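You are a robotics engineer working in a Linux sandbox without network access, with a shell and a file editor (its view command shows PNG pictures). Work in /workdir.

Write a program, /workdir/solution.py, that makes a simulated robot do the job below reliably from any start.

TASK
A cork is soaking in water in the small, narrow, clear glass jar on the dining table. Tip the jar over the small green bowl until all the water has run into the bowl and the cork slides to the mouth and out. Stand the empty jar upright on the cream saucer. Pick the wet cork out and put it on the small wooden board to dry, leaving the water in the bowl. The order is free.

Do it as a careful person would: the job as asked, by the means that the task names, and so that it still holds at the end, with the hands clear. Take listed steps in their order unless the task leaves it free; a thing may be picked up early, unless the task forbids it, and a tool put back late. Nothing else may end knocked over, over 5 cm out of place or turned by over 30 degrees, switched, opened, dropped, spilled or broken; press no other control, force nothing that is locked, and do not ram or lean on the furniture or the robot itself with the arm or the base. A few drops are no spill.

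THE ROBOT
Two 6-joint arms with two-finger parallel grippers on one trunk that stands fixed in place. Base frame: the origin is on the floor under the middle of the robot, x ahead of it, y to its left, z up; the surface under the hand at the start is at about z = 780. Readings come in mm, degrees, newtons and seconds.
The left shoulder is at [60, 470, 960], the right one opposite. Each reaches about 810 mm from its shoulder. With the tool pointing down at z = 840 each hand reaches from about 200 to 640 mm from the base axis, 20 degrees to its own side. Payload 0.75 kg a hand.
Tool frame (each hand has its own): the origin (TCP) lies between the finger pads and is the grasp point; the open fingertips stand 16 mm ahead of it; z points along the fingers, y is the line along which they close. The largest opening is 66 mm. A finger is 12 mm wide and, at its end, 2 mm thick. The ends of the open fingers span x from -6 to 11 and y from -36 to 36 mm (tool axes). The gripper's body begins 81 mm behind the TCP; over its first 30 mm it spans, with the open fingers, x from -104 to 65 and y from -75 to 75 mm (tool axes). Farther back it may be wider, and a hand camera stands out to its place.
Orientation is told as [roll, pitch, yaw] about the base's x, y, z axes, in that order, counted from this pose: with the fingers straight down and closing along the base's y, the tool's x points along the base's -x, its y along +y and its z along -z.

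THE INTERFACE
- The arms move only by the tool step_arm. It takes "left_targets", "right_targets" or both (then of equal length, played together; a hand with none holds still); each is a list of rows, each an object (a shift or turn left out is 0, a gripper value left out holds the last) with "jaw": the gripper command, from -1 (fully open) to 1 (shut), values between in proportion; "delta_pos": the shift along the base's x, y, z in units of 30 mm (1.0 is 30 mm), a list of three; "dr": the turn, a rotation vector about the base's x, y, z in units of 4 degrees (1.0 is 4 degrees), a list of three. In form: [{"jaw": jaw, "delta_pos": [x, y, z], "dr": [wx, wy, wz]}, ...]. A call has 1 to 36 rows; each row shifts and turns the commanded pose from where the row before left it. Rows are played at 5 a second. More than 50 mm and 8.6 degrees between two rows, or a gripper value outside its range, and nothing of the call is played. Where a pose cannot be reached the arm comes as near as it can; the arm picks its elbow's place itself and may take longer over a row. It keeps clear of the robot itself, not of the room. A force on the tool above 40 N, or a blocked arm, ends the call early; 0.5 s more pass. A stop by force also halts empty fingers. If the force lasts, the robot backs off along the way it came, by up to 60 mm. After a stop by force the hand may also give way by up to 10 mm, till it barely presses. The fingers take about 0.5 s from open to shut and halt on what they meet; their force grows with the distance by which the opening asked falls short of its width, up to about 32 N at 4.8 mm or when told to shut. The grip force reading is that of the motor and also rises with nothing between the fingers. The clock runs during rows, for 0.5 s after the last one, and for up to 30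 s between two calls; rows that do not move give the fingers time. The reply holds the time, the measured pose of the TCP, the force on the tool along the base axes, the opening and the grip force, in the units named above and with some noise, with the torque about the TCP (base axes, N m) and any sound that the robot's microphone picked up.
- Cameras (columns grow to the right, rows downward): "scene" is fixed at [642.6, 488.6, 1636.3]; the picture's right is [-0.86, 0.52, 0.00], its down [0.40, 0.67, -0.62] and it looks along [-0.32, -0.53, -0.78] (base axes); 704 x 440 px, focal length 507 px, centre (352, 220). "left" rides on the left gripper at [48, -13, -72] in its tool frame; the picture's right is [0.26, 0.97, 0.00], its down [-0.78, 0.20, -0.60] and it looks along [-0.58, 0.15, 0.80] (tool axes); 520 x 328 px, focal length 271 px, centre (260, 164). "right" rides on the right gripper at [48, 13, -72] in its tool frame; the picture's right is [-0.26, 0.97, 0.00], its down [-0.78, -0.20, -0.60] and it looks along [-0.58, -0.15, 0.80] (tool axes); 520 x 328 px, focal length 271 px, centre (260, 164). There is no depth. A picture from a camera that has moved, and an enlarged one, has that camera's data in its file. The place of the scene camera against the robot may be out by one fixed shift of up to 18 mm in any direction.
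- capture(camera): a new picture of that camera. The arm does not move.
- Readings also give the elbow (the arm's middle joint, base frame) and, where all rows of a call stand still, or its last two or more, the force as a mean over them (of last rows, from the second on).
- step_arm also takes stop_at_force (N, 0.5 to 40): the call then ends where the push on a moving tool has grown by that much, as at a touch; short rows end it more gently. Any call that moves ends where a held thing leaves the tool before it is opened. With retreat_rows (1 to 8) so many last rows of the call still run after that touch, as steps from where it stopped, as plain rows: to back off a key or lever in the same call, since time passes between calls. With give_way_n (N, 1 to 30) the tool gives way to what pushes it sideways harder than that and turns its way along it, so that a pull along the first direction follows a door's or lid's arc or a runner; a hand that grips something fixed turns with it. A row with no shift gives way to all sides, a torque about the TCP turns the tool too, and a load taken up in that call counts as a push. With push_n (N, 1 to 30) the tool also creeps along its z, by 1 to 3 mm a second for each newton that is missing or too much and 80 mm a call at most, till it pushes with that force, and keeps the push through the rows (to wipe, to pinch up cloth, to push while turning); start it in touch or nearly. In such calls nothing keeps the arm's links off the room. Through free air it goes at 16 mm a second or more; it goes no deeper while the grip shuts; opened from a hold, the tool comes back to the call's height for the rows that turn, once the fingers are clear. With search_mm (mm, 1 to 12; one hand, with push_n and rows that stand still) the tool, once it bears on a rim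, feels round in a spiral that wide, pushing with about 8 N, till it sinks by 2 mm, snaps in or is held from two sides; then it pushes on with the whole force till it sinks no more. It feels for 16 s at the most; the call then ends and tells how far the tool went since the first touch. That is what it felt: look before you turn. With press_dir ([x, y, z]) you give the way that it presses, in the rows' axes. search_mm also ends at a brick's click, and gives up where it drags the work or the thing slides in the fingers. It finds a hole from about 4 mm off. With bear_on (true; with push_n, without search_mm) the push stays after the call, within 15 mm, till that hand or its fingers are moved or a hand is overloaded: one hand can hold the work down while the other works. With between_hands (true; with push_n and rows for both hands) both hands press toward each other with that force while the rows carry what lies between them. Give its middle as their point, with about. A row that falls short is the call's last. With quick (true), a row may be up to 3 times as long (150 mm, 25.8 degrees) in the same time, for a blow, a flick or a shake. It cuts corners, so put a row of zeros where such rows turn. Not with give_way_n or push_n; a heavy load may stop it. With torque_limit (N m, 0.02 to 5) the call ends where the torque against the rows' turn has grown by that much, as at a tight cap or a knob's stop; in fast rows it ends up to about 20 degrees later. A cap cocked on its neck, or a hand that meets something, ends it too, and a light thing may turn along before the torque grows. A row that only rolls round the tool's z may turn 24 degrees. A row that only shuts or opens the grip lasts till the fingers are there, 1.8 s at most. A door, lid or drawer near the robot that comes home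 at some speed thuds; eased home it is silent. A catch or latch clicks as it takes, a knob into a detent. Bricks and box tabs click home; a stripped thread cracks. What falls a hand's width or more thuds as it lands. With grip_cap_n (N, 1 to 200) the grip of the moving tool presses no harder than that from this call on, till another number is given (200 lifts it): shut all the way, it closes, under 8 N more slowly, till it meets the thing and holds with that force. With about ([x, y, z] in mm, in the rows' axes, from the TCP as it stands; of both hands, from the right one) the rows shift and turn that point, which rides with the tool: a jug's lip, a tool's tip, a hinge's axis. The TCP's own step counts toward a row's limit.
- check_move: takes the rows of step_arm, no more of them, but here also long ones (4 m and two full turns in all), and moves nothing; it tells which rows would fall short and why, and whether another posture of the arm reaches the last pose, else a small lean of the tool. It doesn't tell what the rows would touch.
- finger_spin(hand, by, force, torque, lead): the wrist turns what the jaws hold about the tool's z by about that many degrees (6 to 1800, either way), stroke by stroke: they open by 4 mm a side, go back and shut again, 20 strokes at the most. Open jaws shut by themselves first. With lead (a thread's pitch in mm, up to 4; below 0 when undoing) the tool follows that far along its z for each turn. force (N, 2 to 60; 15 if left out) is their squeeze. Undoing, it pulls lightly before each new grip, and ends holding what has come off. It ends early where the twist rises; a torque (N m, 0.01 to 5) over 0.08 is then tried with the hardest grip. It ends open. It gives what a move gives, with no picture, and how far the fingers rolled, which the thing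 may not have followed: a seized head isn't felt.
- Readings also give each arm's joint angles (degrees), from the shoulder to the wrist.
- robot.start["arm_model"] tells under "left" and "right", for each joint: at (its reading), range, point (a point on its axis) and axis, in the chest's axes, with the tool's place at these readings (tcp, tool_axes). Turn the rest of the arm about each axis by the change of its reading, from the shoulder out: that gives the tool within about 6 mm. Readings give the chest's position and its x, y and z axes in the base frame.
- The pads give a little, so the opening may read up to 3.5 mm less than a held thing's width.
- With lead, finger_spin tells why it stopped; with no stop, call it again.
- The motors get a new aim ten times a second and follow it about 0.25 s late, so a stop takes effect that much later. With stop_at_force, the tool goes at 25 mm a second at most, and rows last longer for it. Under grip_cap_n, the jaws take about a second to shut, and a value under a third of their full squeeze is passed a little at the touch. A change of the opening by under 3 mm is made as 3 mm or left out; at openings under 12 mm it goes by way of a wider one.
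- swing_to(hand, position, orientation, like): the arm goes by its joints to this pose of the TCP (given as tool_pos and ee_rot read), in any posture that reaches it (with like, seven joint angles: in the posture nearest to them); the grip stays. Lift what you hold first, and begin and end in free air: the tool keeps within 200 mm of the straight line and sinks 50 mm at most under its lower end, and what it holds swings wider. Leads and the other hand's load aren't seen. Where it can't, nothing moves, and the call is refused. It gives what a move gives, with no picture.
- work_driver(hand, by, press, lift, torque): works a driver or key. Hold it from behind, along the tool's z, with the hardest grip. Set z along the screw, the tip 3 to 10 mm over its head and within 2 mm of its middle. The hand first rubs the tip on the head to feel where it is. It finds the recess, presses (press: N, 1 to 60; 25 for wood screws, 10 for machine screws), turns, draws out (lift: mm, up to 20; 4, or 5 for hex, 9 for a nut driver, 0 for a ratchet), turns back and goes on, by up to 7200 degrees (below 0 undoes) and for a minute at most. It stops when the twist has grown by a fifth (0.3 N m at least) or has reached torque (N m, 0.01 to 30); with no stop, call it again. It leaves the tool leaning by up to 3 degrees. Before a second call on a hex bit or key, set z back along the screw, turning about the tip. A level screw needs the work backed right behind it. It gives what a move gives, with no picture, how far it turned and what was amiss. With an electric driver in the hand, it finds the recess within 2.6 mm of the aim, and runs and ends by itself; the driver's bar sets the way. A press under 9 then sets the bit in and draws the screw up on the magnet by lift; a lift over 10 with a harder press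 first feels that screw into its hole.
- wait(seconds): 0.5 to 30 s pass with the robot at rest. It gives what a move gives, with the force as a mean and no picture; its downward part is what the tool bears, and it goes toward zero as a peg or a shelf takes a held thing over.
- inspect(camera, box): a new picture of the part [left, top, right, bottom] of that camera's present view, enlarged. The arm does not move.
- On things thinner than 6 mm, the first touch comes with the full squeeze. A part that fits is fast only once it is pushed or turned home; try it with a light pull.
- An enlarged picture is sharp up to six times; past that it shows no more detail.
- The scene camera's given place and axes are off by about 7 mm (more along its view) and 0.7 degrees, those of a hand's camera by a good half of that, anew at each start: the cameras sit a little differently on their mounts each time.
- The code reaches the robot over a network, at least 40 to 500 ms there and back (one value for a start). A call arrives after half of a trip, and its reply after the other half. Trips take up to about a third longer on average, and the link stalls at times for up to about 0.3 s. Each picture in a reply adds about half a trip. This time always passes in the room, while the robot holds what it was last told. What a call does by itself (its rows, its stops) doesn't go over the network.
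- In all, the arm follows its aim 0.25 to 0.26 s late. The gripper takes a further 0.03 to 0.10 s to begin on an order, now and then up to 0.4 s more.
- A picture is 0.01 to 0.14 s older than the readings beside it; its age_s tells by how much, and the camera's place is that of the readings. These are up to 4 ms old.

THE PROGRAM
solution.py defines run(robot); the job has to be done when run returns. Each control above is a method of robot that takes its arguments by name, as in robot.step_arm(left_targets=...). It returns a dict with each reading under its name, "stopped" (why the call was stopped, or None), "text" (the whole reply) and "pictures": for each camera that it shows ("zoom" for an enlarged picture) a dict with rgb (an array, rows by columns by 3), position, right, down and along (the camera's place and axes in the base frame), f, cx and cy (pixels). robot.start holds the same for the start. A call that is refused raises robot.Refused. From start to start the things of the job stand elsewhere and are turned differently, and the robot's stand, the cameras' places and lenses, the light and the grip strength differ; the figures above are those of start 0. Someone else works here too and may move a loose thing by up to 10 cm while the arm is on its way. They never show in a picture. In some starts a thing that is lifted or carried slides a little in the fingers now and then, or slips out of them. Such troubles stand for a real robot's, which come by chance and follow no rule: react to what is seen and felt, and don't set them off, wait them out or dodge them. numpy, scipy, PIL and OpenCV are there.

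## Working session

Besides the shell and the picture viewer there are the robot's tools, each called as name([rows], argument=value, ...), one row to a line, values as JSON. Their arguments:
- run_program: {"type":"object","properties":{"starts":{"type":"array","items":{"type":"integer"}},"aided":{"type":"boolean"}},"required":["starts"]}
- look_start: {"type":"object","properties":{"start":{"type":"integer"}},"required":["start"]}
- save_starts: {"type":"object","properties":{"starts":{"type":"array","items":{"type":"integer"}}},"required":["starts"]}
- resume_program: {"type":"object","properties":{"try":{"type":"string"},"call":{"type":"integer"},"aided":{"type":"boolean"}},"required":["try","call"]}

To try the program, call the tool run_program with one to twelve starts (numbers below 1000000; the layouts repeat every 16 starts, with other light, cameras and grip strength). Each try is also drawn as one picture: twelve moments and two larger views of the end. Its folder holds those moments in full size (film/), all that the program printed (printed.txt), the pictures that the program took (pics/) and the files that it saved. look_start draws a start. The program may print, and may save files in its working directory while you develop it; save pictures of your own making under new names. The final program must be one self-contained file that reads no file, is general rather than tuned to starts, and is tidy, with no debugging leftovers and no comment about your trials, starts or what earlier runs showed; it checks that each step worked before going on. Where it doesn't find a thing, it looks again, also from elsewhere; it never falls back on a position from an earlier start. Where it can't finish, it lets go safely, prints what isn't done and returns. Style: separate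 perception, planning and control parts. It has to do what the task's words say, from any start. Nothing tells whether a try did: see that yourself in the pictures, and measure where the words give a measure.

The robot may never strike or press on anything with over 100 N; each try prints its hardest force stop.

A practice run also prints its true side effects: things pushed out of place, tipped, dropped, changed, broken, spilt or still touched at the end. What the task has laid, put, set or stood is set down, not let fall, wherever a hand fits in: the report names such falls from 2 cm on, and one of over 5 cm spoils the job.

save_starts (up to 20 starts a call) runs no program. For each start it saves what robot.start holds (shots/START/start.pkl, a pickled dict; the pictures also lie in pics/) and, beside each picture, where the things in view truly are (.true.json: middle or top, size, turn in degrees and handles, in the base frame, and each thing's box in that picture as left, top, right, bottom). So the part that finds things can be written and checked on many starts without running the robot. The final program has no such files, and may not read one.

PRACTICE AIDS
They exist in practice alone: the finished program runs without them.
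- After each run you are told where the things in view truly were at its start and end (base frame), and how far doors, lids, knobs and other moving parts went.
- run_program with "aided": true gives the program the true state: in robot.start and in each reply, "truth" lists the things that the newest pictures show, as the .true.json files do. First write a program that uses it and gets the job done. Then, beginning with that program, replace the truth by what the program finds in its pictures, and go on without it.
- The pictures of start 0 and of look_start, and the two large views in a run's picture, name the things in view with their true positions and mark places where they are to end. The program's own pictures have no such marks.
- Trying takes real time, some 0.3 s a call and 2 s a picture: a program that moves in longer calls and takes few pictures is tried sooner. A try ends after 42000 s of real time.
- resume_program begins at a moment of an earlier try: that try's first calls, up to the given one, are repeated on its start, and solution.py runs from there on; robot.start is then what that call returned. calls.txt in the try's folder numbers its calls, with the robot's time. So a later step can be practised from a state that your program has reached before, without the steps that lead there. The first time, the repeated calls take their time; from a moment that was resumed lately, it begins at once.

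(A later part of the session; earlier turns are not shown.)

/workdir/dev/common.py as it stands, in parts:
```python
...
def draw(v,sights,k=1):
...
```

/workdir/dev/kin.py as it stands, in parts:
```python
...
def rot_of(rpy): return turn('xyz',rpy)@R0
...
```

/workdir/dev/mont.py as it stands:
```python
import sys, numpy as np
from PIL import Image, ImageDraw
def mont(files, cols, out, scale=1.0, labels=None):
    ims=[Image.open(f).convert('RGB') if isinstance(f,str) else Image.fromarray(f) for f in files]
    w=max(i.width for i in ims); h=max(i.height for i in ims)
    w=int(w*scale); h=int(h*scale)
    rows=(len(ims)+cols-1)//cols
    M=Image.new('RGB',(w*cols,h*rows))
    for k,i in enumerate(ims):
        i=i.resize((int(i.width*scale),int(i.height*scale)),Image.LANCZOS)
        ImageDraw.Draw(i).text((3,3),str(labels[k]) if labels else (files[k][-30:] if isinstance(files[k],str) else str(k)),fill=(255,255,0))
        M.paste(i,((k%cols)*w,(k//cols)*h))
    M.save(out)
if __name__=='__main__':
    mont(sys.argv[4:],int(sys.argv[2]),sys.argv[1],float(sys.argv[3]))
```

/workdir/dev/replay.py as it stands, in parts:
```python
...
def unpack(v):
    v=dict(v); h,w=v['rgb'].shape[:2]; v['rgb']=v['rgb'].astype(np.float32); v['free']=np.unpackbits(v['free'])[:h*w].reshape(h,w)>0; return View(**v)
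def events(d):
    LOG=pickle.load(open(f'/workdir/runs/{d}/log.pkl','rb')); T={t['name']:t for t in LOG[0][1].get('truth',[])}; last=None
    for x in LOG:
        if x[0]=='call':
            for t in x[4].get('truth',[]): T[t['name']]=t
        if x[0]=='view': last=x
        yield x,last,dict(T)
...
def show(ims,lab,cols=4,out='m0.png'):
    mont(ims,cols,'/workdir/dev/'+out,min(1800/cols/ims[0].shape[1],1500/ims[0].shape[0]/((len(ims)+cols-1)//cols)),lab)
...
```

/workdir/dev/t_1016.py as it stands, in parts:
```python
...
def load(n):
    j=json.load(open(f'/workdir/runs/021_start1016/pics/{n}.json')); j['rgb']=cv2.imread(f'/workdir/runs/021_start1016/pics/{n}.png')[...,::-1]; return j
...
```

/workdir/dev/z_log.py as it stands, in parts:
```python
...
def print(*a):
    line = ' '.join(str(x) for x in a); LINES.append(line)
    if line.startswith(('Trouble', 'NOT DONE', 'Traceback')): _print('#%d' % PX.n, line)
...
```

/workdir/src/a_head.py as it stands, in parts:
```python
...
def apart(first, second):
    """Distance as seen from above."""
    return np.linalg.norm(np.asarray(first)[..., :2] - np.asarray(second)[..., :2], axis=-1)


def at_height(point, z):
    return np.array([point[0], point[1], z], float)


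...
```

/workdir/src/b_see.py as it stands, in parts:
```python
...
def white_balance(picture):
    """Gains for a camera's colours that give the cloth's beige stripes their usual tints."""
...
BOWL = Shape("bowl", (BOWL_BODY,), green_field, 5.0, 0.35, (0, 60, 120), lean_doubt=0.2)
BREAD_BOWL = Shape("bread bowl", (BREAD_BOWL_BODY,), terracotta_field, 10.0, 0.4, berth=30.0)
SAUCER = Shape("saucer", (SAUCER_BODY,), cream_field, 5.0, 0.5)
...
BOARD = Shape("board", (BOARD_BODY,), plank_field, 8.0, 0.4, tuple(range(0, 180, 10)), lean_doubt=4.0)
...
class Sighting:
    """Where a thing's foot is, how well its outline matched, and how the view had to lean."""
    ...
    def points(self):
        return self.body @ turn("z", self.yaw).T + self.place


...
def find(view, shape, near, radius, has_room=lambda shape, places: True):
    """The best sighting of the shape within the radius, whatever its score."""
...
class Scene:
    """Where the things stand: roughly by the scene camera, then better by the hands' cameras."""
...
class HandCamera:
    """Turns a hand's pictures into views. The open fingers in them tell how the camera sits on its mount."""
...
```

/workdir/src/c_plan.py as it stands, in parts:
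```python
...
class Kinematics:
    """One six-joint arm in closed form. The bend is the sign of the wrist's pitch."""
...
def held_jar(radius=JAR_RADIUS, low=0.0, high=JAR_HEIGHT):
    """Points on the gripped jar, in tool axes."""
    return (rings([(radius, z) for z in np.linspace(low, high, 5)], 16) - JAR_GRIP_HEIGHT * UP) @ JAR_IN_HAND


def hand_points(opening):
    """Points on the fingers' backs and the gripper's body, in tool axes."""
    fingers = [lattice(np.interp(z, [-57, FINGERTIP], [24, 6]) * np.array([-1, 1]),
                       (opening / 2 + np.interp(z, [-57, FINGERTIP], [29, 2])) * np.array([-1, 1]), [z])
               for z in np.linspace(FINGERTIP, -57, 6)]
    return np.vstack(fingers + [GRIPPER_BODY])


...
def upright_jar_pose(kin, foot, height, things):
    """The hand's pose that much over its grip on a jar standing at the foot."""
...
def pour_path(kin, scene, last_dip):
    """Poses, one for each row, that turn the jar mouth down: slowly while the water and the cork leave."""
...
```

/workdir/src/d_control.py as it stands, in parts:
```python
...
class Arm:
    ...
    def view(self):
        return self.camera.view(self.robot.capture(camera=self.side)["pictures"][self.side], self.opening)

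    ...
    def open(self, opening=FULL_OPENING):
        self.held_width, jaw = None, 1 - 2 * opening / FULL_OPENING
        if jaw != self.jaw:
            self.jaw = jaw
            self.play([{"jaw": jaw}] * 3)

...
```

```bash
cd /workdir/dev && cat > t_nobread.py <<'EOF'
from common import *
def gap(points,tb):
    r=apart(points,tb); z=points[:,2]-781
    prof=np.array([(85,0),(112,35),(138,100),(140,108),(0,108)],float); P=np.vstack([np.linspace(a,b,30) for a,b in zip(prof,prof[1:])])
    d=np.linalg.norm(np.c_[r,z][:,None]-P,axis=2).min(1); inside=(z<108)&(r<np.interp(z,prof[:4,1],prof[:4,0]))
    return np.where(inside,-d,d).min()
for n in range(16):
    st=pickle.load(open(f'/workdir/shots/{n}/start.pkl','rb')); TT=json.load(open(f'/workdir/shots/{n}/pics/000_scene.true.json'))['things']
    T={t['name']:at_height(t['centre'],781) for t in TT}; tb=T['saucer']+[334,-254,0]; kin=Kinematics(st,'left'); row=[]
    for know in (True,False):
        sc=Scene.__new__(Scene); sc.things={sh:Sighting(sh,sh.bodies[0],p) for sh,p in ((BOWL,T['bowl']),(SAUCER,T['saucer']),(BOARD,T['wooden board']))+((BREAD_BOWL,tb),)*know}
        pts=np.vstack([hand_points(52),held_jar()])
        row.append([min(gap(pts@a.T+p,tb) for p,a in pour_path(kin,sc,dip)) for dip in (6,-12)]+[min(gap(hand_points(66)@a.T+p,tb) for p,a in [upright_jar_pose(kin,T[k],h,sc) for k,h in (('bowl',150),('glass jar',0),('saucer',0))])])
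    print(n,'%.0f'%apart(T['bowl'],tb),np.array(row).ravel())
EOF
python t_nobread.py
```

```text
0 405 [144.4 144.4 192.9 144.4 144.4 192.9]
1 343 [ 82.1  82.1 192.9  82.1  82.1 192.9]
2 373 [114.7 114.5 195.1 114.7 114.5 195.1]
3 412 [151.9 151.8 195.1 151.9 151.8 195.1]
4 356 [ 95.5  95.4 190.7  95.5  95.4 190.7]
5 402 [140.9 140.9 190.7 140.9 140.9 190.7]
6 355 [ 93.9  94.  190.8  93.9  94.  190.8]
7 406 [145.2 145.1 190.9 145.2 145.1 190.9]
8 258 [ 25.8  27.5 142.6   4.9   4.8 142.6]
9 257 [ 33.4  32.  127.5  -0.8  -0.5 127.5]
10 403 [143.3 143.3 192.9 143.3 143.3 192.9]
11 297 [ 39.8  39.8 158.7  39.8  39.8 158.7]
12 294 [ 41.6  40.4 171.1  41.6  40.4 171.1]
13 442 [179.7 180.  190.9 179.7 180.  190.9]
14 406 [143.9 143.9 190.9 143.9 143.9 190.9]
15 412 [151.3 151.2 192.8 151.3 151.2 192.8]
```

```bash
cd /workdir/dev && cat > t_hbread.py <<'EOF'
from replay import *
from multiprocessing import Pool
def one(d):
    out=[]
    for x,lv,T in events(d):
        if x[0]=='find' and x[2]=='BOWL' and x[3] is None and lv[2]=='left' and len(out)<2:
            v=unpack(lv[3]); bowl=x[5][0]; st=pickle.load(open(f'../runs/{d}/log.pkl','rb'))[0][1]; sau=[t for t in st['truth'] if t['name']=='saucer'][0]
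            tb=at_height(sau['centre'],781)+[334,-254,0]; t=time.process_time()
            s=find(v,BREAD_BOWL,bowl,330,lambda sh,P:(P[:,0]>330)&(apart(P,bowl)>165)); t=time.process_time()-t
            s2=find(v,BREAD_BOWL,bowl,330,lambda sh,P:(P[:,0]>330)&(apart(P,bowl)>165)&(apart(P,tb)>150))
            print(d,int(d.split('start')[1])%16,x[1],'dist %.0f'%apart(tb,bowl),'%.2f'%s.score,s.place-tb,'false %.2f'%s2.score,'%.2fs'%t,flush=True)
            out.append((d,draw(v,[s]),apart(tb,bowl)))
    return out
if __name__=='__main__':
    D=sorted(x for x in os.listdir('../runs') if x[:3] in('015','016','017','018','020') and os.path.exists(f'../runs/{x}/log.pkl') and 'truth' in pickle.load(open(f'../runs/{x}/log.pkl','rb'))[0][1])
    R=[r for o in Pool(2).map(one,D) for r in o]; R=sorted(R,key=lambda r:r[2]); R=R[:12]+R[-40::10]
    show([r[1] for r in R],[r[0] for r in R])
EOF
python t_hbread.py | sort -k5,5n
```

```text
015_start409 9 15 dist 257 0.13 [ -55.8 -231.7    9.1] false 0.13 0.08s
018_start441 9 17 dist 257 0.09 [ -66.2 -252.2    9.7] false 0.09 0.09s
016_start425 9 16 dist 259 0.10 [-142.3 -290.8   12.3] false 0.10 0.09s
020_start457 9 17 dist 259 0.11 [-115.  -276.7    9.9] false 0.11 0.08s
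020_start473 9 17 dist 259 0.11 [ -63.7 -242.    10.4] false 0.11 0.07s
016_start424 8 16 dist 260 0.20 [-341.2 -268.9    7.8] false 0.20 0.08s
020_start472 8 16 dist 260 0.17 [-333.4 -273.4    7.5] false 0.17 0.08s
016_start425 9 4 dist 261 0.38 [-217.  -258.3    2. ] false 0.38 0.08s
018_start440 8 39 dist 261 0.19 [-347.3 -269.     6.9] false 0.19 0.09s
015_start201 9 15 dist 262 0.10 [-160.4 -305.    14. ] false 0.10 0.08s
018_start441 9 4 dist 262 0.43 [-202.3 -254.6    1.5] false 0.43 0.09s
020_start456 8 21 dist 262 0.15 [ -88.6 -239.4    4.3] false 0.15 0.09s
015_start408 8 4 dist 263 0.32 [  5.7 -10.7   2.8] false 0.28 0.08s
018_start440 8 4 dist 263 0.34 [1.1 1.  3.5] false 0.21 0.09s
020_start473 9 4 dist 263 0.36 [-216. -252.    3.] false 0.36 0.08s
016_start424 8 4 dist 264 0.35 [ 0.3 -3.8  1.8] false 0.15 0.09s
020_start456 8 4 dist 264 0.41 [ 8.8 -8.7  1.8] false 0.25 0.09s
020_start457 9 4 dist 264 0.29 [-210.8 -243.2    3. ] false 0.29 0.08s
020_start472 8 4 dist 264 0.38 [ 0.6 -5.6  4.5] false 0.11 0.08s
015_start201 9 4 dist 265 0.42 [-197.1 -249.     5.8] false 0.42 0.09s
015_start408 8 15 dist 265 0.17 [-352.6 -288.3   -2.3] false 0.17 0.07s
015_start409 9 4 dist 265 0.29 [-278.5 -247.8    2.4] false 0.29 0.08s
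016_start428 12 15 dist 287 0.15 [-330.8 -285.     8.3] false 0.15 0.08s
020_start476 12 17 dist 288 0.17 [-345.6 -276.5    6. ] false 0.17 0.08s
018_start444 12 17 dist 290 0.17 [-345.9 -290.     5.4] false 0.17 0.08s
020_start460 12 18 dist 294 0.15 [-352.8 -284.2    6.4] false 0.15 0.07s
015_start411 11 29 dist 296 0.15 [-222.1 -278.4    4.5] false 0.15 0.08s
020_start459 11 17 dist 296 0.19 [-378.2 -256.7   -1.9] false 0.19 0.08s
020_start476 12 4 dist 296 0.33 [ 3.9 -1.7  3.7] false 0.25 0.08s
016_start428 12 4 dist 298 0.31 [16.5  7.2  2.5] false 0.19 0.08s
018_start444 12 4 dist 298 0.19 [-99.1 -66.7   2.1] false 0.15 0.08s
020_start475 11 18 dist 298 0.15 [-377.6 -253.4    4.6] false 0.15 0.08s
015_start411 11 4 dist 299 0.25 [28.3 -2.7  5.8] false 0.42 0.08s
016_start427 11 15 dist 299 0.14 [-348.4 -273.     1.6] false 0.14 0.08s
020_start460 12 4 dist 299 0.28 [-3.3 13.7  2.3] false 0.11 0.08s
018_start443 11 41 dist 300 0.16 [-376.8 -250.6    2.5] false 0.16 0.08s
020_start459 11 4 dist 301 0.37 [-263.1 -196.6    0.7] false 0.37 0.08s
016_start427 11 4 dist 302 0.30 [14.4 -0.1  0. ] false 0.21 0.09s
018_start443 11 4 dist 302 0.37 [-261.6 -199.3   -0.1] false 0.37 0.07s
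020_start475 11 4 dist 302 0.33 [ 0.3 -4.4  4.8] false 0.37 0.08s
015_start401 1 15 dist 329 0.11 [-319.1 -303.9    5.3] false 0.11 0.08s
018_start433 1 17 dist 332 0.14 [-335.1 -294.     4.8] false 0.14 0.08s
015_start401 1 4 dist 343 0.39 [-286.2 -236.9   -0.4] false 0.39 0.07s
018_start433 1 4 dist 345 0.35 [-296.4 -239.    -2.4] false 0.35 0.08s
018_start436 4 4 dist 348 0.44 [-270.4 -233.1    9.9] false 0.44 0.08s
017_start438 6 4 dist 352 0.41 [-280.  -250.     3.3] false 0.41 0.07s
015_start404 4 4 dist 354 0.33 [-309.5 -221.6    5.3] false 0.33 0.07s
020_start454 6 4 dist 356 0.41 [-298.1 -248.3    1.6] false 0.41 0.08s
015_start406 6 4 dist 357 0.34 [-319.2 -245.8    0.1] false 0.34 0.08s
017_start438 6 39 dist 365 0.16 [-203.5 -228.     2.5] false 0.16 0.07s
015_start402 2 4 dist 366 0.36 [-285.8 -228.5    2. ] false 0.36 0.08s
016_start418 2 4 dist 367 0.39 [-284.3 -223.8    1.9] false 0.39 0.08s
015_start406 6 16 dist 368 0.17 [-216.7 -244.6   -0.3] false 0.17 0.08s
020_start454 6 16 dist 368 0.17 [-406.5 -293.9    1.6] false 0.17 0.08s
020_start450 2 4 dist 369 0.39 [-304.3 -214.3    2. ] false 0.39 0.08s
017_start434 2 4 dist 370 0.47 [-290.1 -230.3    0.3] false 0.47 0.08s
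018_start436 4 17 dist 370 0.15 [-309.  -280.2    0.1] false 0.15 0.07s
015_start404 4 16 dist 373 0.06 [-188.5 -129.    -2.2] false 0.06 0.07s
015_start402 2 16 dist 380 0.17 [-379.5 -285.2   -6.2] false 0.17 0.07s
016_start418 2 15 dist 380 0.14 [-341.6 -278.3   -3.5] false 0.14 0.08s
017_start434 2 19 dist 383 0.14 [-372.5 -277.2   -4.6] false 0.14 0.08s
020_start450 2 52 dist 385 0.16 [-354.9 -267.8   -4.1] false 0.16 0.08s
018_start442 10 4 dist 394 0.32 [-366.8 -213.4    3.7] false 0.32 0.08s
016_start421 5 16 dist 398 0.18 [-212.5  -32.1    0.1] false 0.18 0.07s
020_start448 0 16 dist 398 0.18 [-332.4 -271.2    2.7] false 0.18 0.08s
015_start405 5 16 dist 399 0.20 [-315.9 -253.9   -1. ] false 0.20 0.08s
016_start416 0 16 dist 400 0.19 [-337.  -266.     0.2] false 0.19 0.08s
017_start416 0 35 dist 400 0.17 [-337.6 -267.9   -0. ] false 0.17 0.08s
017_start423 7 4 dist 400 0.19 [-379.2 -247.4    1.5] false 0.19 0.07s
015_start400 0 22 dist 401 0.14 [-326.2 -270.7    3.5] false 0.14 0.07s
016_start421 5 4 dist 401 0.23 [-354.4 -218.3    1. ] false 0.23 0.07s
017_start432 0 20 dist 401 0.19 [-324.5 -267.3    1.5] false 0.19 0.07s
018_start437 5 16 dist 401 0.23 [-324.4 -250.6   -1.7] false 0.23 0.07s
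018_start439 7 4 dist 401 0.22 [-353.3 -246.7    5.8] false 0.22 0.08s
018_start442 10 39 dist 401 0.17 [-340.3 -258.3    0.9] false 0.17 0.08s
016_start423 7 4 dist 402 0.27 [-394.2 -253.8    3.6] false 0.27 0.08s
018_start437 5 4 dist 402 0.32 [-321.6 -193.1    1.2] false 0.32 0.07s
015_start405 5 4 dist 403 0.30 [-347.7 -212.     4.2] false 0.30 0.09s
016_start416 0 4 dist 403 0.26 [-457.6 -219.9   -0.6] false 0.26 0.08s
017_start416 0 4 dist 404 0.25 [-413.7 -224.    -2.9] false 0.25 0.08s
017_start432 0 4 dist 404 0.29 [-309.  -200.8    3.8] false 0.29 0.08s
020_start448 0 4 dist 405 0.34 [-305.8 -218.1   -3.1] false 0.34 0.08s
015_start400 0 4 dist 406 0.40 [-296.3 -182.5   -0.4] false 0.40 0.08s
018_start447 15 17 dist 410 0.17 [-325.9 -286.1    5.1] false 0.17 0.07s
015_start207 15 15 dist 411 0.17 [-340.2 -287.4    4.9] false 0.17 0.07s
017_start430 14 20 dist 412 0.16 [-332.5 -312.6    5.7] false 0.16 0.07s
020_start451 3 16 dist 412 0.23 [-293.9 -267.     6.8] false 0.23 0.08s
015_start207 15 4 dist 413 0.27 [-351.7 -223.     2.2] false 0.27 0.08s
018_start446 14 18 dist 413 0.15 [-330.8 -308.2    7.8] false 0.15 0.07s
015_start403 3 16 dist 414 0.19 [-334.6 -303.7   -0.4] false 0.19 0.07s
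018_start447 15 4 dist 414 0.18 [-434.  -231.1    3.4] false 0.18 0.08s
017_start431 15 20 dist 415 0.18 [-319.1 -284.2    5.2] false 0.18 0.07s
017_start430 14 4 dist 416 0.31 [-458.9 -245.8    1.8] false 0.31 0.07s
017_start431 15 4 dist 416 0.26 [-451.7 -241.9    1.6] false 0.26 0.08s
017_start423 7 41 dist 417 0.20 [-344.  -269.1    2.7] false 0.20 0.07s
017_start435 3 19 dist 417 0.18 [-323.2 -295.5    0.1] false 0.18 0.07s
018_start446 14 4 dist 417 0.34 [-297.6 -222.3    4.1] false 0.34 0.09s
020_start451 3 4 dist 417 0.30 [-305.  -238.5    2.6] false 0.30 0.08s
015_start403 3 4 dist 418 0.35 [-351.5 -230.4    0.1] false 0.35 0.07s
016_start423 7 16 dist 418 0.20 [-343.  -275.8    3.8] false 0.20 0.08s
018_start439 7 38 dist 418 0.20 [-342.6 -268.7    4.5] false 0.20 0.10s
017_start435 3 4 dist 420 0.22 [-313.4 -243.3   -1.2] false 0.22 0.07s
018_start445 13 4 dist 438 0.33 [-420.9 -258.9    7.5] false 0.33 0.08s
018_start445 13 41 dist 457 0.22 [-344.3 -273.3    1. ] false 0.22 0.07s
```

View /workdir/dev/m0.png

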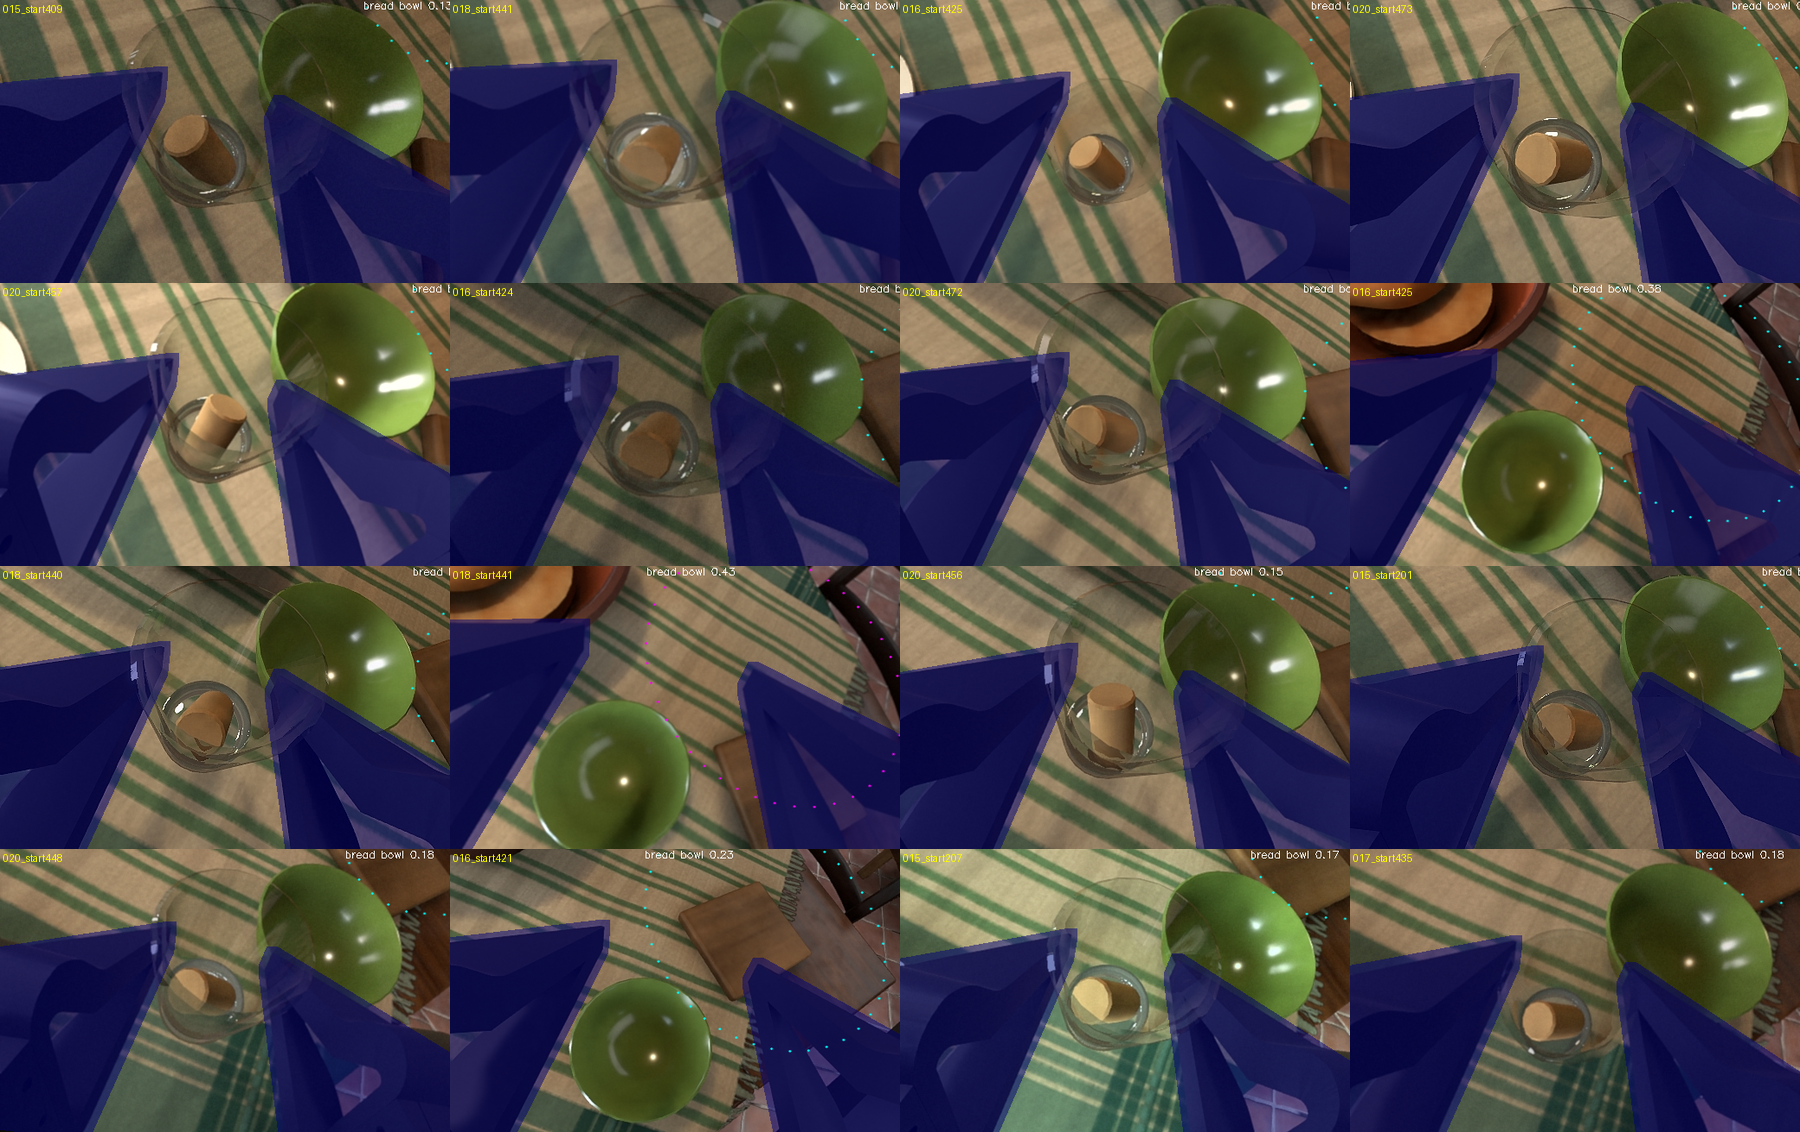

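```bash
cd /workdir/dev && cat > t_sbread.py <<'EOF'
from common import *
from multiprocessing import Pool
def one(n):
    st=pickle.load(open(f'/workdir/shots/{n}/start.pkl','rb')); TT=json.load(open(f'/workdir/shots/{n}/pics/000_scene.true.json'))['things']
    T={t['name']:at_height(t['centre'],781) for t in TT}; tb=T['saucer']+[334,-254,0]; out=[]; ims=[]
    for side in ('left','right'):
        cam=HandCamera(st['pictures'][side],np.array(st[side+'_tool_pos']),gt.rot_of(st[side+'_ee_rot']),66); v=cam.view(st['pictures'][side],66)
        s=find(v,BREAD_BOWL,T['bowl'],480,lambda sh,P:(P[:,0]>330)&(apart(P,T['bowl'])>165))
        b=find(v,BOARD,T['wooden board'],100)
        out.append([s.score,*(s.place-tb)[:2],b.score,*(b.place-T['wooden board'])[:2]]); ims.append(draw(v,[s,b]))
    return n,np.array(out),ims
if __name__=='__main__':
    R=Pool(2).map(one,sorted(int(x) for x in os.listdir('/workdir/shots'))[::2]); A=np.array([r[1] for r in R]); np.set_printoptions(precision=2)
    for k in (0,1):
        print('score',np.percentile(A[:,k,0],[0,2,10,50,100]),'err',np.percentile(np.linalg.norm(A[:,k,1:3],axis=1),[10,50,90,98,100]),'mean',A[:,k,1:3].mean(0))
        print(' board',np.percentile(A[:,k,3],[0,2,10,50,100]),'err',np.percentile(np.linalg.norm(A[:,k,4:6],axis=1),[10,50,90,98,100]))
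    idx=np.argsort(A[:,0,0])[[0,1,2,30,60,90]]
    mont([im for i in idx for im in R[i][2]],4,'m0.png',.85,[R[i][0] for i in idx for _ in (0,1)])
EOF
time python t_sbread.py
```

```text
score [0.02 0.41 0.52 0.81 0.98] err [ 19.94  28.41  59.82 159.55 595.16] mean [21.52  3.43]
 board [0.   0.   0.   0.09 0.4 ] err [ 25.75  59.69  98.79  99.43 101.66]
score [0.39 0.46 0.6  0.8  0.97] err [ 17.81  28.28  68.4  101.67 121.09] mean [25.16  5.67]
 board [0.59 0.67 0.71 0.82 0.9 ] err [ 4.64 11.84 38.91 45.97 46.28]
real	1m18.474s
user	2m17.175s
sys	0m12.119s
```

View /workdir/dev/m0.png

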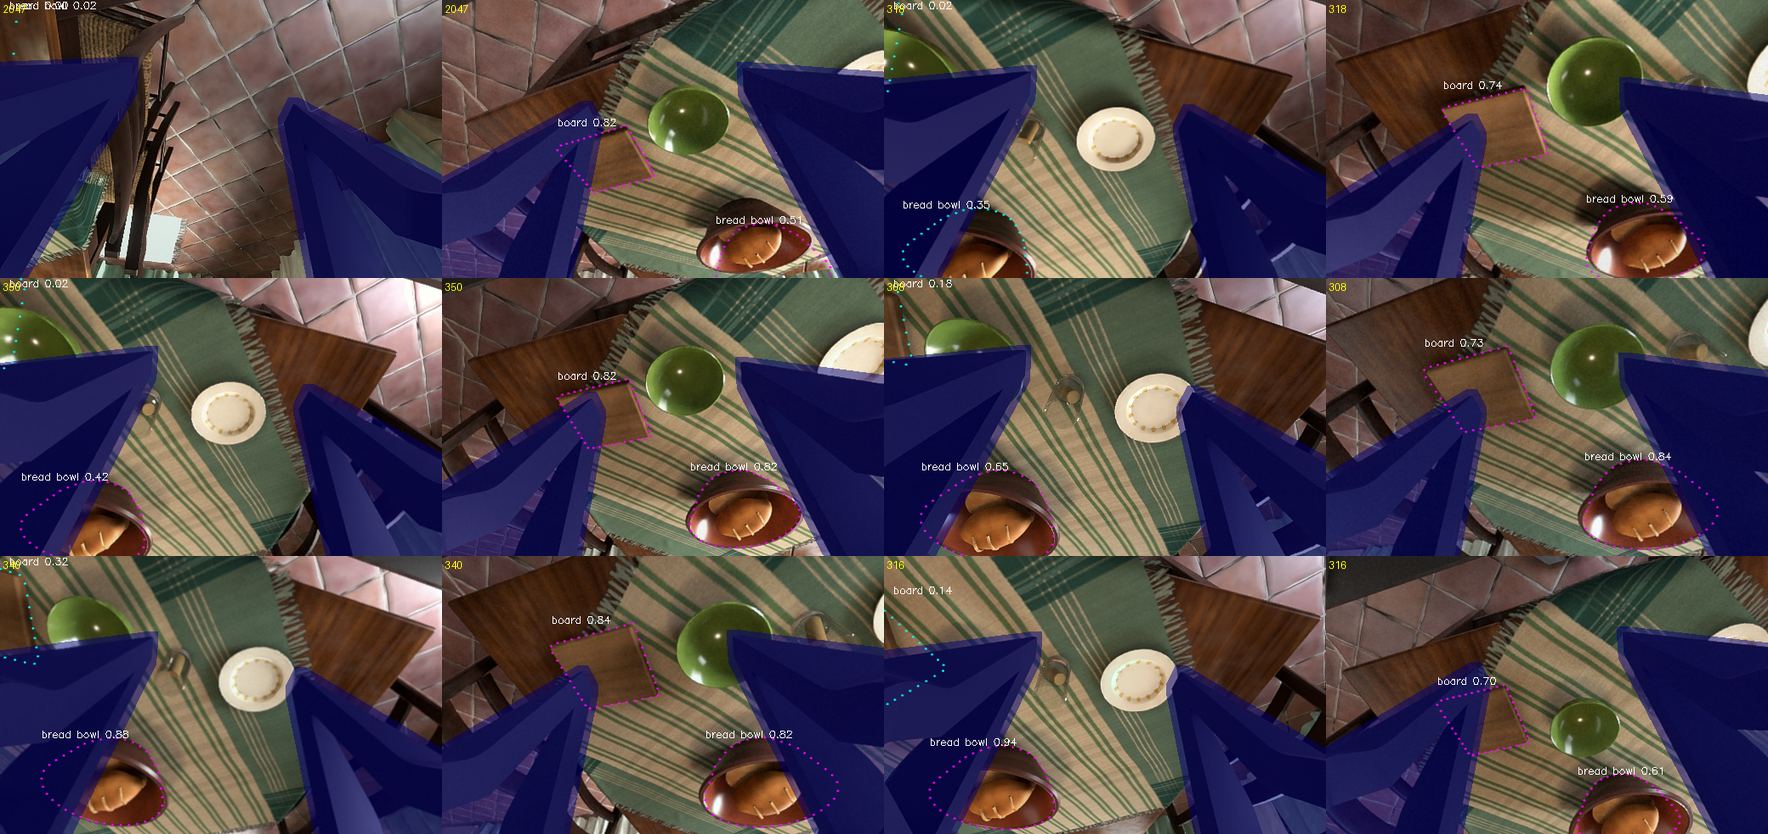

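```bash
cd /workdir/dev && python - <<'EOF'
from common import *
rows=[]
for n in sorted(int(x) for x in os.listdir('/workdir/shots')):
    st=pickle.load(open(f'/workdir/shots/{n}/start.pkl','rb'))
    rows.append((n,np.r_[st['left_tool_pos'],st['left_ee_rot'],st['right_tool_pos'],st['right_ee_rot']],st['left_joint angles'],st['right_joint angles'],white_balance(st['pictures']['left']),white_balance(st['pictures']['right'])))
A=np.array([r[1] for r in rows]); med=np.median(A,0); print(med,np.percentile(A,2,axis=0),np.percentile(A,98,axis=0),sep='\n')
for r in rows:
    if np.abs(r[1]-med).max()>70 or np.isscalar(r[4]) or np.isscalar(r[5]): print(*r)
for d in sorted(os.listdir('/workdir/runs')):
    if os.path.exists(f'/workdir/runs/{d}/log.pkl'):
        st=pickle.load(open(f'/workdir/runs/{d}/log.pkl','rb'))[0][1]
        try:
            a=np.r_[st['left_tool_pos'],st['left_ee_rot'],st['right_tool_pos'],st['right_ee_rot']]
            if np.abs(a-med).max()>70: print(d,a)
        except Exception as e: print(d,'?',e)
EOF
```

```text
[ 275.5  116.7 1086.4    0.5    0.3    0.   274.8 -112.3 1086.2   -0.6    0.3    0.1]
[ 260.2   62.6 1085.4    0.4    0.2   -0.1  259.5 -229.3 1085.    -0.7    0.2   -0.1]
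[ 347.   239.1 1133.5    0.7    0.5    0.1  346.4  -61.6 1132.1   -0.4    0.5    0.2]
2 [ 297.3  193.  1086.4    0.6    0.4   -0.1  273.1  -96.8 1123.2   -0.5    0.3    0. ] [49.4, 1.7, 0.0, 82.9, 0.0, 96.1, 49.3] [60.2, 17.6, 0.0, 53.9, 0.0, 109.1, 60.2] [1. 1. 1.] [1.  1.  1.1]
3 [ 342.9  240.3 1087.     0.4    0.4    0.   280.7  -72.5 1086.    -0.5    0.3    0. ] [39.1, 1.6, 0.0, 83.0, 0.0, 96.0, 39.0] [60.9, 21.3, 0.0, 55.6, 0.0, 103.7, 60.9] [1. 1. 1.] [1. 1. 1.]
12 [ 271.3  103.5 1127.9    0.5    0.3    0.   303.8 -183.3 1119.9   -0.6    0.3    0. ] [60.0, 16.2, 0.0, 55.1, 0.1, 109.3, 60.0] [49.7, 5.1, 0.0, 72.2, -0.2, 103.4, 49.6] [1. 1. 1.] [1.1 1.  1. ]
15 [ 268.3  111.4 1086.2    0.6    0.3    0.   303.1 -183.3 1086.7   -0.5    0.4    0.1] [59.9, 11.9, 0.0, 69.5, 0.0, 99.3, 59.8] [49.7, 3.9, 0.0, 80.2, 0.0, 96.6, 49.6] [1. 1. 1.] [1.  1.  0.9]
108 [ 277.3   85.8 1086.1    0.5    0.3   -0.1  298.6 -192.3 1121.7   -0.6    0.2   -0.1] [60.5, 18.0, 0.0, 60.7, 0.1, 102.0, 60.4] [49.5, 3.0, 0.0, 74.4, -0.2, 103.2, 49.4] [1. 1. 1.] [1. 1. 1.]
110 [ 277.    86.4 1085.8    0.5    0.4    0.   301.8 -186.4 1138.2   -0.4    0.3    0. ] [60.5, 17.9, 0.0, 61.0, 0.1, 101.9, 60.4] [49.6, 5.2, 0.0, 68.4, 0.0, 106.9, 49.5] [1.1 1.  0.9] [1. 1. 1.]
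113 [ 298.5  190.9 1118.1    0.4    0.2    0.   283.9  -59.6 1084.8   -0.7    0.4    0.1] [49.5, 3.0, 0.0, 75.2, 0.0, 102.3, 49.4] [61.4, 25.0, 0.0, 50.0, 0.0, 105.8, 61.3] [1. 1. 1.] [1. 1. 1.]
114 [ 297.9  192.  1086.5    0.5    0.4   -0.1  283.2  -61.9 1085.1   -0.6    0.4    0.1] [49.5, 1.9, 0.0, 82.7, 0.0, 96.1, 49.3] [61.3, 24.2, 0.0, 51.1, 0.1, 105.4, 61.1] [1. 1. 1.] [1. 1. 1.]
115 [ 294.1  197.6 1114.2    0.4    0.3   -0.1  273.3  -98.  1086.1   -0.6    0.3    0. ] [49.3, 1.3, 0.0, 78.1, 0.0, 101.2, 49.2] [60.2, 15.1, 0.0, 65.0, 0.0, 100.6, 60.1] [1. 1. 1.] [1. 1. 1.]
126 [ 283.    64.1 1086.     0.5    0.3   -0.1  343.4 -239.5 1086.6   -0.4    0.4    0.1] [61.2, 23.6, 0.0, 52.1, 0.1, 105.0, 61.1] [39.1, 1.8, 0.0, 82.8, 0.0, 96.1, 39.0] [1. 1. 1.] [1. 1. 1.]
129 [ 343.4  239.6 1087.     0.4    0.5    0.   281.9  -68.  1085.    -0.7    0.4    0.1] [39.1, 1.8, 0.0, 82.7, 0.0, 96.1, 39.0] [61.1, 22.7, 0.0, 53.6, 0.0, 104.5, 61.0] [1. 1. 1.] [1. 1. 1.]
130 [ 295.1  196.5 1108.2    0.5    0.4   -0.1  280.8  -71.4 1085.2   -0.6    0.4    0.1] [49.3, 1.4, 0.0, 79.1, 0.0, 100.2, 49.2] [61.0, 21.7, 0.0, 55.2, 0.1, 103.9, 60.8] [1.1 1.  1. ] [1. 1. 1.]
135 [ 272.1  101.7 1121.2    0.6    0.3    0.   350.8 -227.7 1086.7   -0.4    0.4    0.2] [60.1, 16.2, 0.0, 56.4, -0.1, 108.1, 60.0] [39.8, 4.4, 0.0, 79.6, -0.1, 96.7, 39.6] [1. 1. 1.] [1. 1. 1.]
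300 [ 282.3   65.2 1085.7    0.6    0.4    0.   346.3 -235.8 1086.3   -0.5    0.4    0.1] [61.2, 23.3, 0.0, 52.5, 0.1, 104.9, 61.1] [39.4, 2.7, 0.0, 81.7, -0.2, 96.2, 39.3] [1. 1. 1.] [1. 1. 1.]
301 [ 284.8   56.1 1085.8    0.6    0.3   -0.1  299.7 -188.7 1086.9   -0.4    0.4    0. ] [61.5, 25.9, 0.0, 48.4, 0.1, 106.4, 61.4] [49.5, 2.6, 0.0, 81.7, 0.1, 96.3, 49.5] [1.  1.  1.1] [1. 1. 1.]
302 [ 271.2  103.4 1128.1    0.5    0.4   -0.1  298.6 -191.4 1122.8   -0.4    0.3    0. ] [60.0, 16.3, 0.0, 55.0, 0.1, 109.4, 59.9] [49.4, 3.1, 0.0, 74.2, 0.0, 103.3, 49.4] [1. 1. 1.] [1. 1. 1.]
307 [ 346.9  234.7 1086.9    0.4    0.4    0.   281.7  -69.1 1085.8   -0.6    0.4    0. ] [39.4, 2.9, 0.0, 81.3, 0.0, 96.4, 39.4] [61.0, 22.3, 0.0, 54.1, 0.0, 104.3, 61.0] [1. 1. 1.] [1. 1. 1.]
317 [ 272.4   99.4 1086.2    0.5    0.3   -0.1  293.2 -199.  1116.2   -0.3    0.3    0. ] [60.2, 14.6, 0.0, 65.6, 0.1, 100.4, 60.0] [49.2, 1.0, 0.0, 78.1, 0.1, 101.4, 49.2] [1. 1. 1.] [1.  1.  0.9]
319 [ 279.9   77.6 1085.4    0.7    0.3    0.   302.3 -185.2 1086.7   -0.5    0.4    0.1] [60.7, 20.2, 0.0, 57.4, 0.0, 103.2, 60.7] [49.6, 3.5, 0.0, 80.6, 0.0, 96.5, 49.5] [1. 1. 1.] [1. 1. 1.]
321 [ 297.9  191.9 1145.1    0.4    0.3   -0.1  283.8  -61.4 1108.3   -0.7    0.4    0.1] [49.4, 4.3, 0.0, 68.3, 0.0, 108.0, 49.3] [61.3, 26.9, 0.0, 42.1, 0.0, 111.8, 61.2] [1.  1.  0.9] [1. 1. 1.]
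323 [ 300.5  188.4 1135.4    0.5    0.3   -0.1  282.4  -65.7 1086.    -0.6    0.3    0. ] [49.5, 4.6, 0.0, 69.8, 0.0, 106.2, 49.4] [61.2, 23.2, 0.0, 52.7, 0.1, 104.8, 61.1] [1.1 1.  1. ] [1. 1. 1.]
327 [ 270.5  107.  1120.4    0.7    0.3    0.   350.2 -229.1 1086.2   -0.5    0.5    0.1] [59.9, 14.9, 0.0, 58.5, 0.0, 107.3, 59.9] [39.7, 4.2, 0.0, 79.9, 0.0, 96.7, 39.6] [1.1 1.  0.9] [1. 1. 1.]
329 [ 300.8  187.1 1086.9    0.4    0.4   -0.1  274.6  -92.8 1085.6   -0.6    0.3    0.1] [49.6, 2.9, 0.0, 81.3, 0.1, 96.4, 49.5] [60.4, 16.3, 0.0, 63.3, 0.0, 101.1, 60.2] [1. 1. 1.] [1. 1. 1.]
332 [ 279.3   78.1 1085.9    0.6    0.3   -0.1  300.4 -189.2 1126.8   -0.5    0.2    0. ] [60.7, 19.9, 0.0, 57.8, 0.0, 103.0, 60.6] [49.5, 3.9, 0.0, 72.3, -0.1, 104.2, 49.5] [1.1 1.  1. ] [1. 1. 1.]
338 [ 292.5  199.9 1145.1    0.6    0.5    0.   272.  -100.1 1085.8   -0.5    0.3    0. ] [49.2, 2.4, 0.0, 70.7, 0.0, 107.7, 49.2] [60.2, 14.5, 0.0, 66.0, 0.0, 100.2, 60.1] [1. 1. 1.] [1. 1. 1.]
348 [ 277.6   83.9 1086.1    0.5    0.3   -0.1  297.8 -193.2 1139.3   -0.6    0.3    0. ] [60.6, 18.5, 0.0, 59.9, 0.1, 102.2, 60.5] [49.4, 3.7, 0.0, 70.1, -0.1, 106.8, 49.4] [1. 1. 1.] [1. 1. 1.]
354 [ 297.6  192.6 1120.7    0.6    0.5    0.   280.3  -73.  1085.4   -0.6    0.4    0.1] [49.4, 2.9, 0.0, 74.8, 0.0, 103.1, 49.3] [60.9, 21.2, 0.0, 55.8, 0.1, 103.6, 60.8] [1. 1. 1.] [1. 1. 1.]
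2002 [ 368.   255.2 1086.2    0.4    0.5    0.   279.6  -77.3 1119.5   -0.5    0.4    0.2] [34.9, 3.9, 0.0, 80.3, 0.0, 96.6, 34.8] [60.7, 22.8, 0.0, 46.5, 0.1, 111.3, 60.5] [1. 1. 1.] [1. 1. 1.]
2003 [ 293.3  199.5 1115.6    0.5    0.3   -0.1  276.   -89.5 1106.6   -0.6    0.3    0. ] [49.3, 0.9, 0.0, 78.2, 0.0, 101.4, 49.2] [60.4, 18.3, 0.0, 56.1, 0.0, 106.2, 60.4] [1. 1. 1.] [1. 1. 1.]
2009 [ 298.7  190.2 1086.8    0.4    0.5    0.   274.8  -92.2 1085.5   -0.6    0.3    0.1] [49.5, 2.3, 0.0, 82.2, 0.1, 96.2, 49.4] [60.4, 16.4, 0.0, 63.1, 0.0, 101.2, 60.3] [1.1 1.  0.9] [1.1 1.  0.9]
2013 [ 283.1   62.7 1085.6    0.6    0.4   -0.1  299.1 -190.4 1128.9   -0.3    0.4    0. ] [61.2, 24.1, 0.0, 51.3, 0.1, 105.3, 61.1] [49.4, 3.6, 0.0, 72.3, 0.1, 104.6, 49.4] [1.  1.  0.9] [1. 1. 1.]
2014 [ 272.3   99.5 1086.1    0.5    0.4   -0.1  301.2 -186.7 1087.2   -0.4    0.3    0. ] [60.1, 14.7, 0.0, 65.6, 0.1, 100.4, 60.0] [49.6, 3.1, 0.0, 81.1, 0.0, 96.4, 49.5] [1. 1. 1.] [1. 1. 1.]
2025 [ 292.9  199.2 1127.6    0.4    0.4   -0.1  276.4  -87.3 1085.2   -0.7    0.4    0.1] [49.3, 1.5, 0.0, 75.2, 0.1, 103.9, 49.2] [60.5, 17.7, 0.0, 61.3, 0.0, 101.8, 60.4] [1.1 1.  0.9] [1. 1. 1.]
2029 [ 278.2   81.1 1085.6    0.6    0.3   -0.1  347.9 -232.  1086.6   -0.3    0.4    0.1] [60.7, 19.2, 0.0, 58.9, 0.0, 102.6, 60.5] [39.6, 3.4, 0.0, 80.8, 0.0, 96.4, 39.4] [1. 1. 1.] [0.9 1.  1. ]
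2031 [ 278.1   84.4 1117.7    0.6    0.3    0.   300.  -188.4 1086.8   -0.4    0.4    0. ] [60.5, 20.7, 0.0, 50.2, 0.0, 109.8, 60.5] [49.5, 2.7, 0.0, 81.6, 0.0, 96.3, 49.5] [0.9 1.  1. ] [1. 1. 1.]
2033 [ 343.8  239.1 1087.     0.4    0.4    0.   283.3  -63.  1085.4   -0.6    0.3    0.2] [39.1, 1.9, 0.0, 82.6, 0.0, 96.2, 39.1] [61.2, 24.0, 0.0, 51.5, 0.1, 105.2, 61.0] [1. 1. 1.] [1. 1. 1.]
2034 [ 346.4  235.  1086.     0.5    0.5    0.   270.2 -104.6 1086.    -0.5    0.3    0. ] [39.4, 2.9, 0.0, 81.5, 0.0, 96.3, 39.3] [60.1, 13.3, 0.0, 67.5, 0.0, 99.7, 60.0] [1. 1. 1.] [1. 1. 1.]
2047 [ 350.   691.7 1072.4   -1.2    1.7   -0.1  262.3 -122.9 1086.3   -0.6    0.3    0.1] [-37.4, 2.5, 0.0, 84.7, -0.1, 94.9, -37.5] [59.7, 9.2, 0.0, 73.2, 0.0, 98.2, 59.6] [1. 1. 1.] [1. 1. 1.]
2049 [ 347.9  233.1 1086.9    0.4    0.4    0.   285.   -54.5 1084.6   -0.7    0.4    0. ] [39.5, 3.3, 0.0, 80.9, 0.0, 96.5, 39.4] [61.6, 26.5, 0.0, 47.6, 0.0, 106.8, 61.5] [1. 1. 1.] [1. 1. 1.]
2050 [ 348.3  232.5 1086.3    0.5    0.5    0.   280.6  -72.9 1115.1   -0.6    0.4    0.1] [39.5, 3.5, 0.0, 80.8, 0.0, 96.5, 39.4] [60.9, 23.8, 0.0, 45.8, 0.1, 111.1, 60.8] [1. 1. 1.] [1. 1. 1.]
2057 [ 295.8  194.6 1106.9    0.4    0.5    0.   282.   -67.4 1085.3   -0.6    0.4    0. ] [49.4, 1.7, 0.0, 78.9, 0.1, 100.0, 49.3] [61.1, 22.8, 0.0, 53.5, 0.0, 104.5, 61.1] [1. 1. 1.] [1. 1. 1.]
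2063 [ 279.5   79.9 1085.2    0.7    0.3    0.1  303.3 -183.  1086.4   -0.5    0.4    0.1] [60.7, 19.6, 0.0, 58.4, 0.0, 102.8, 60.7] [49.7, 4.0, 0.0, 80.0, 0.0, 96.7, 49.6] [1. 1. 1.] [1. 1. 1.]
2065 [ 299.1  190.3 1087.5    0.4    0.3   -0.1  278.2  -81.2 1084.9   -0.7    0.4    0. ] [49.5, 2.2, 0.0, 82.1, 0.1, 96.2, 49.3] [60.7, 19.2, 0.0, 59.1, 0.0, 102.5, 60.6] [1. 1. 1.] [1. 1. 1.]
2071 [ 277.    87.5 1085.6    0.7    0.3    0.   349.  -231.3 1086.4   -0.5    0.5    0.1] [60.4, 17.7, 0.0, 61.3, 0.0, 101.8, 60.4] [39.6, 3.7, 0.0, 80.5, 0.0, 96.5, 39.5] [1. 1. 1.] [1.  1.  1.1]
2077 [ 271.4  101.9 1086.2    0.5    0.3   -0.1  303.3 -183.2 1086.9   -0.4    0.4    0.1] [60.1, 14.1, 0.0, 66.4, 0.1, 100.1, 60.0] [49.7, 3.9, 0.0, 80.2, 0.1, 96.5, 49.5] [1.1 1.  1. ] [1. 1. 1.]
2079 [ 279.    81.9 1085.5    0.6    0.3    0.   298.8 -190.5 1127.1   -0.5    0.4    0. ] [60.6, 19.1, 0.0, 59.1, 0.0, 102.5, 60.6] [49.5, 3.6, 0.0, 72.7, 0.0, 104.4, 49.4] [1.  1.  0.9] [1. 1. 1.]
005_start19 [ 298.   746.6 1074.8   -1.7    1.4    0.2  282.   -67.5 1085.9   -0.6    0.3    0. ]
005_start25 [ 300.5  187.3 1086.9    0.4    0.4    0.   282.4  -66.1 1085.2   -0.7    0.4    0. ]
010_start17 [ 343.8  239.4 1087.1    0.4    0.5   -0.1  279.7  -76.1 1085.1   -0.7    0.3    0. ]
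010_start19 [ 298.   746.6 1074.8   -1.7    1.4    0.2  282.   -67.5 1085.9   -0.6    0.3    0. ]
010_start25 [ 300.5  187.3 1086.9    0.4    0.4    0.   282.4  -66.1 1085.2   -0.7    0.4    0. ]
011_start201 [ 350.2  229.1 1086.9    0.3    0.6    0.   284.2  -58.6 1085.2   -0.6    0.3    0. ]
011_start202 [ 324.9  720.8 1074.9   -1.5    1.5    0.1  267.4 -112.6 1086.2   -0.6    0.3    0. ]
011_start204 [ 278.3   81.3 1085.8    0.6    0.3   -0.1  299.2 -190.5 1086.6   -0.6    0.3    0. ]
011_start205 [ 278.8   80.4 1085.5    0.6    0.3   -0.1  348.1 -232.  1086.7   -0.3    0.4    0.1]
011_start207 [ 350.   691.6 1072.7   -1.2    1.7   -0.1  317.5 -156.5 1086.1   -0.6    0.5    0.2]
011_start209 [ 341.7  241.8 1086.8    0.4    0.5   -0.1  280.4  -73.7 1085.    -0.7    0.3    0. ]
011_start210 [ 297.7  192.6 1122.2    0.6    0.5   -0.1  279.6  -77.8 1111.9   -0.6    0.4    0.1]
015_start201 [ 350.2  229.1 1086.9    0.3    0.6    0.   284.2  -58.6 1085.2   -0.6    0.3    0. ]
015_start207 [ 350.   691.6 1072.7   -1.2    1.7   -0.1  317.5 -156.5 1086.1   -0.6    0.5    0.2]
015_start403 [ 299.9  189.1 1113.5    0.5    0.4    0.   270.9 -104.3 1119.9   -0.4    0.3    0. ]
017_start435 [ 299.6  189.8 1086.5    0.5    0.4   -0.1  271.2 -102.5 1086.5   -0.4    0.2    0. ]
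018_start441 [ 342.8  239.5 1086.6    0.3    0.5   -0.1  271.  -102.2 1085.7   -0.6    0.3    0. ]
018_start446 [ 279.2   78.8 1085.6    0.6    0.4    0.   348.6 -231.9 1086.6   -0.4    0.3    0.1]
018_start447 [ 272.2  101.5 1085.9    0.7    0.3    0.   298.8 -190.5 1087.    -0.4    0.4    0. ]
020_start450 [ 346.8  234.4 1086.2    0.5    0.5    0.   283.   -62.2 1085.2   -0.6    0.4    0.1]
020_start451 [ 297.9  746.7 1074.5   -1.6    1.4    0.1  268.6 -108.5 1086.5   -0.4    0.2    0. ]
```

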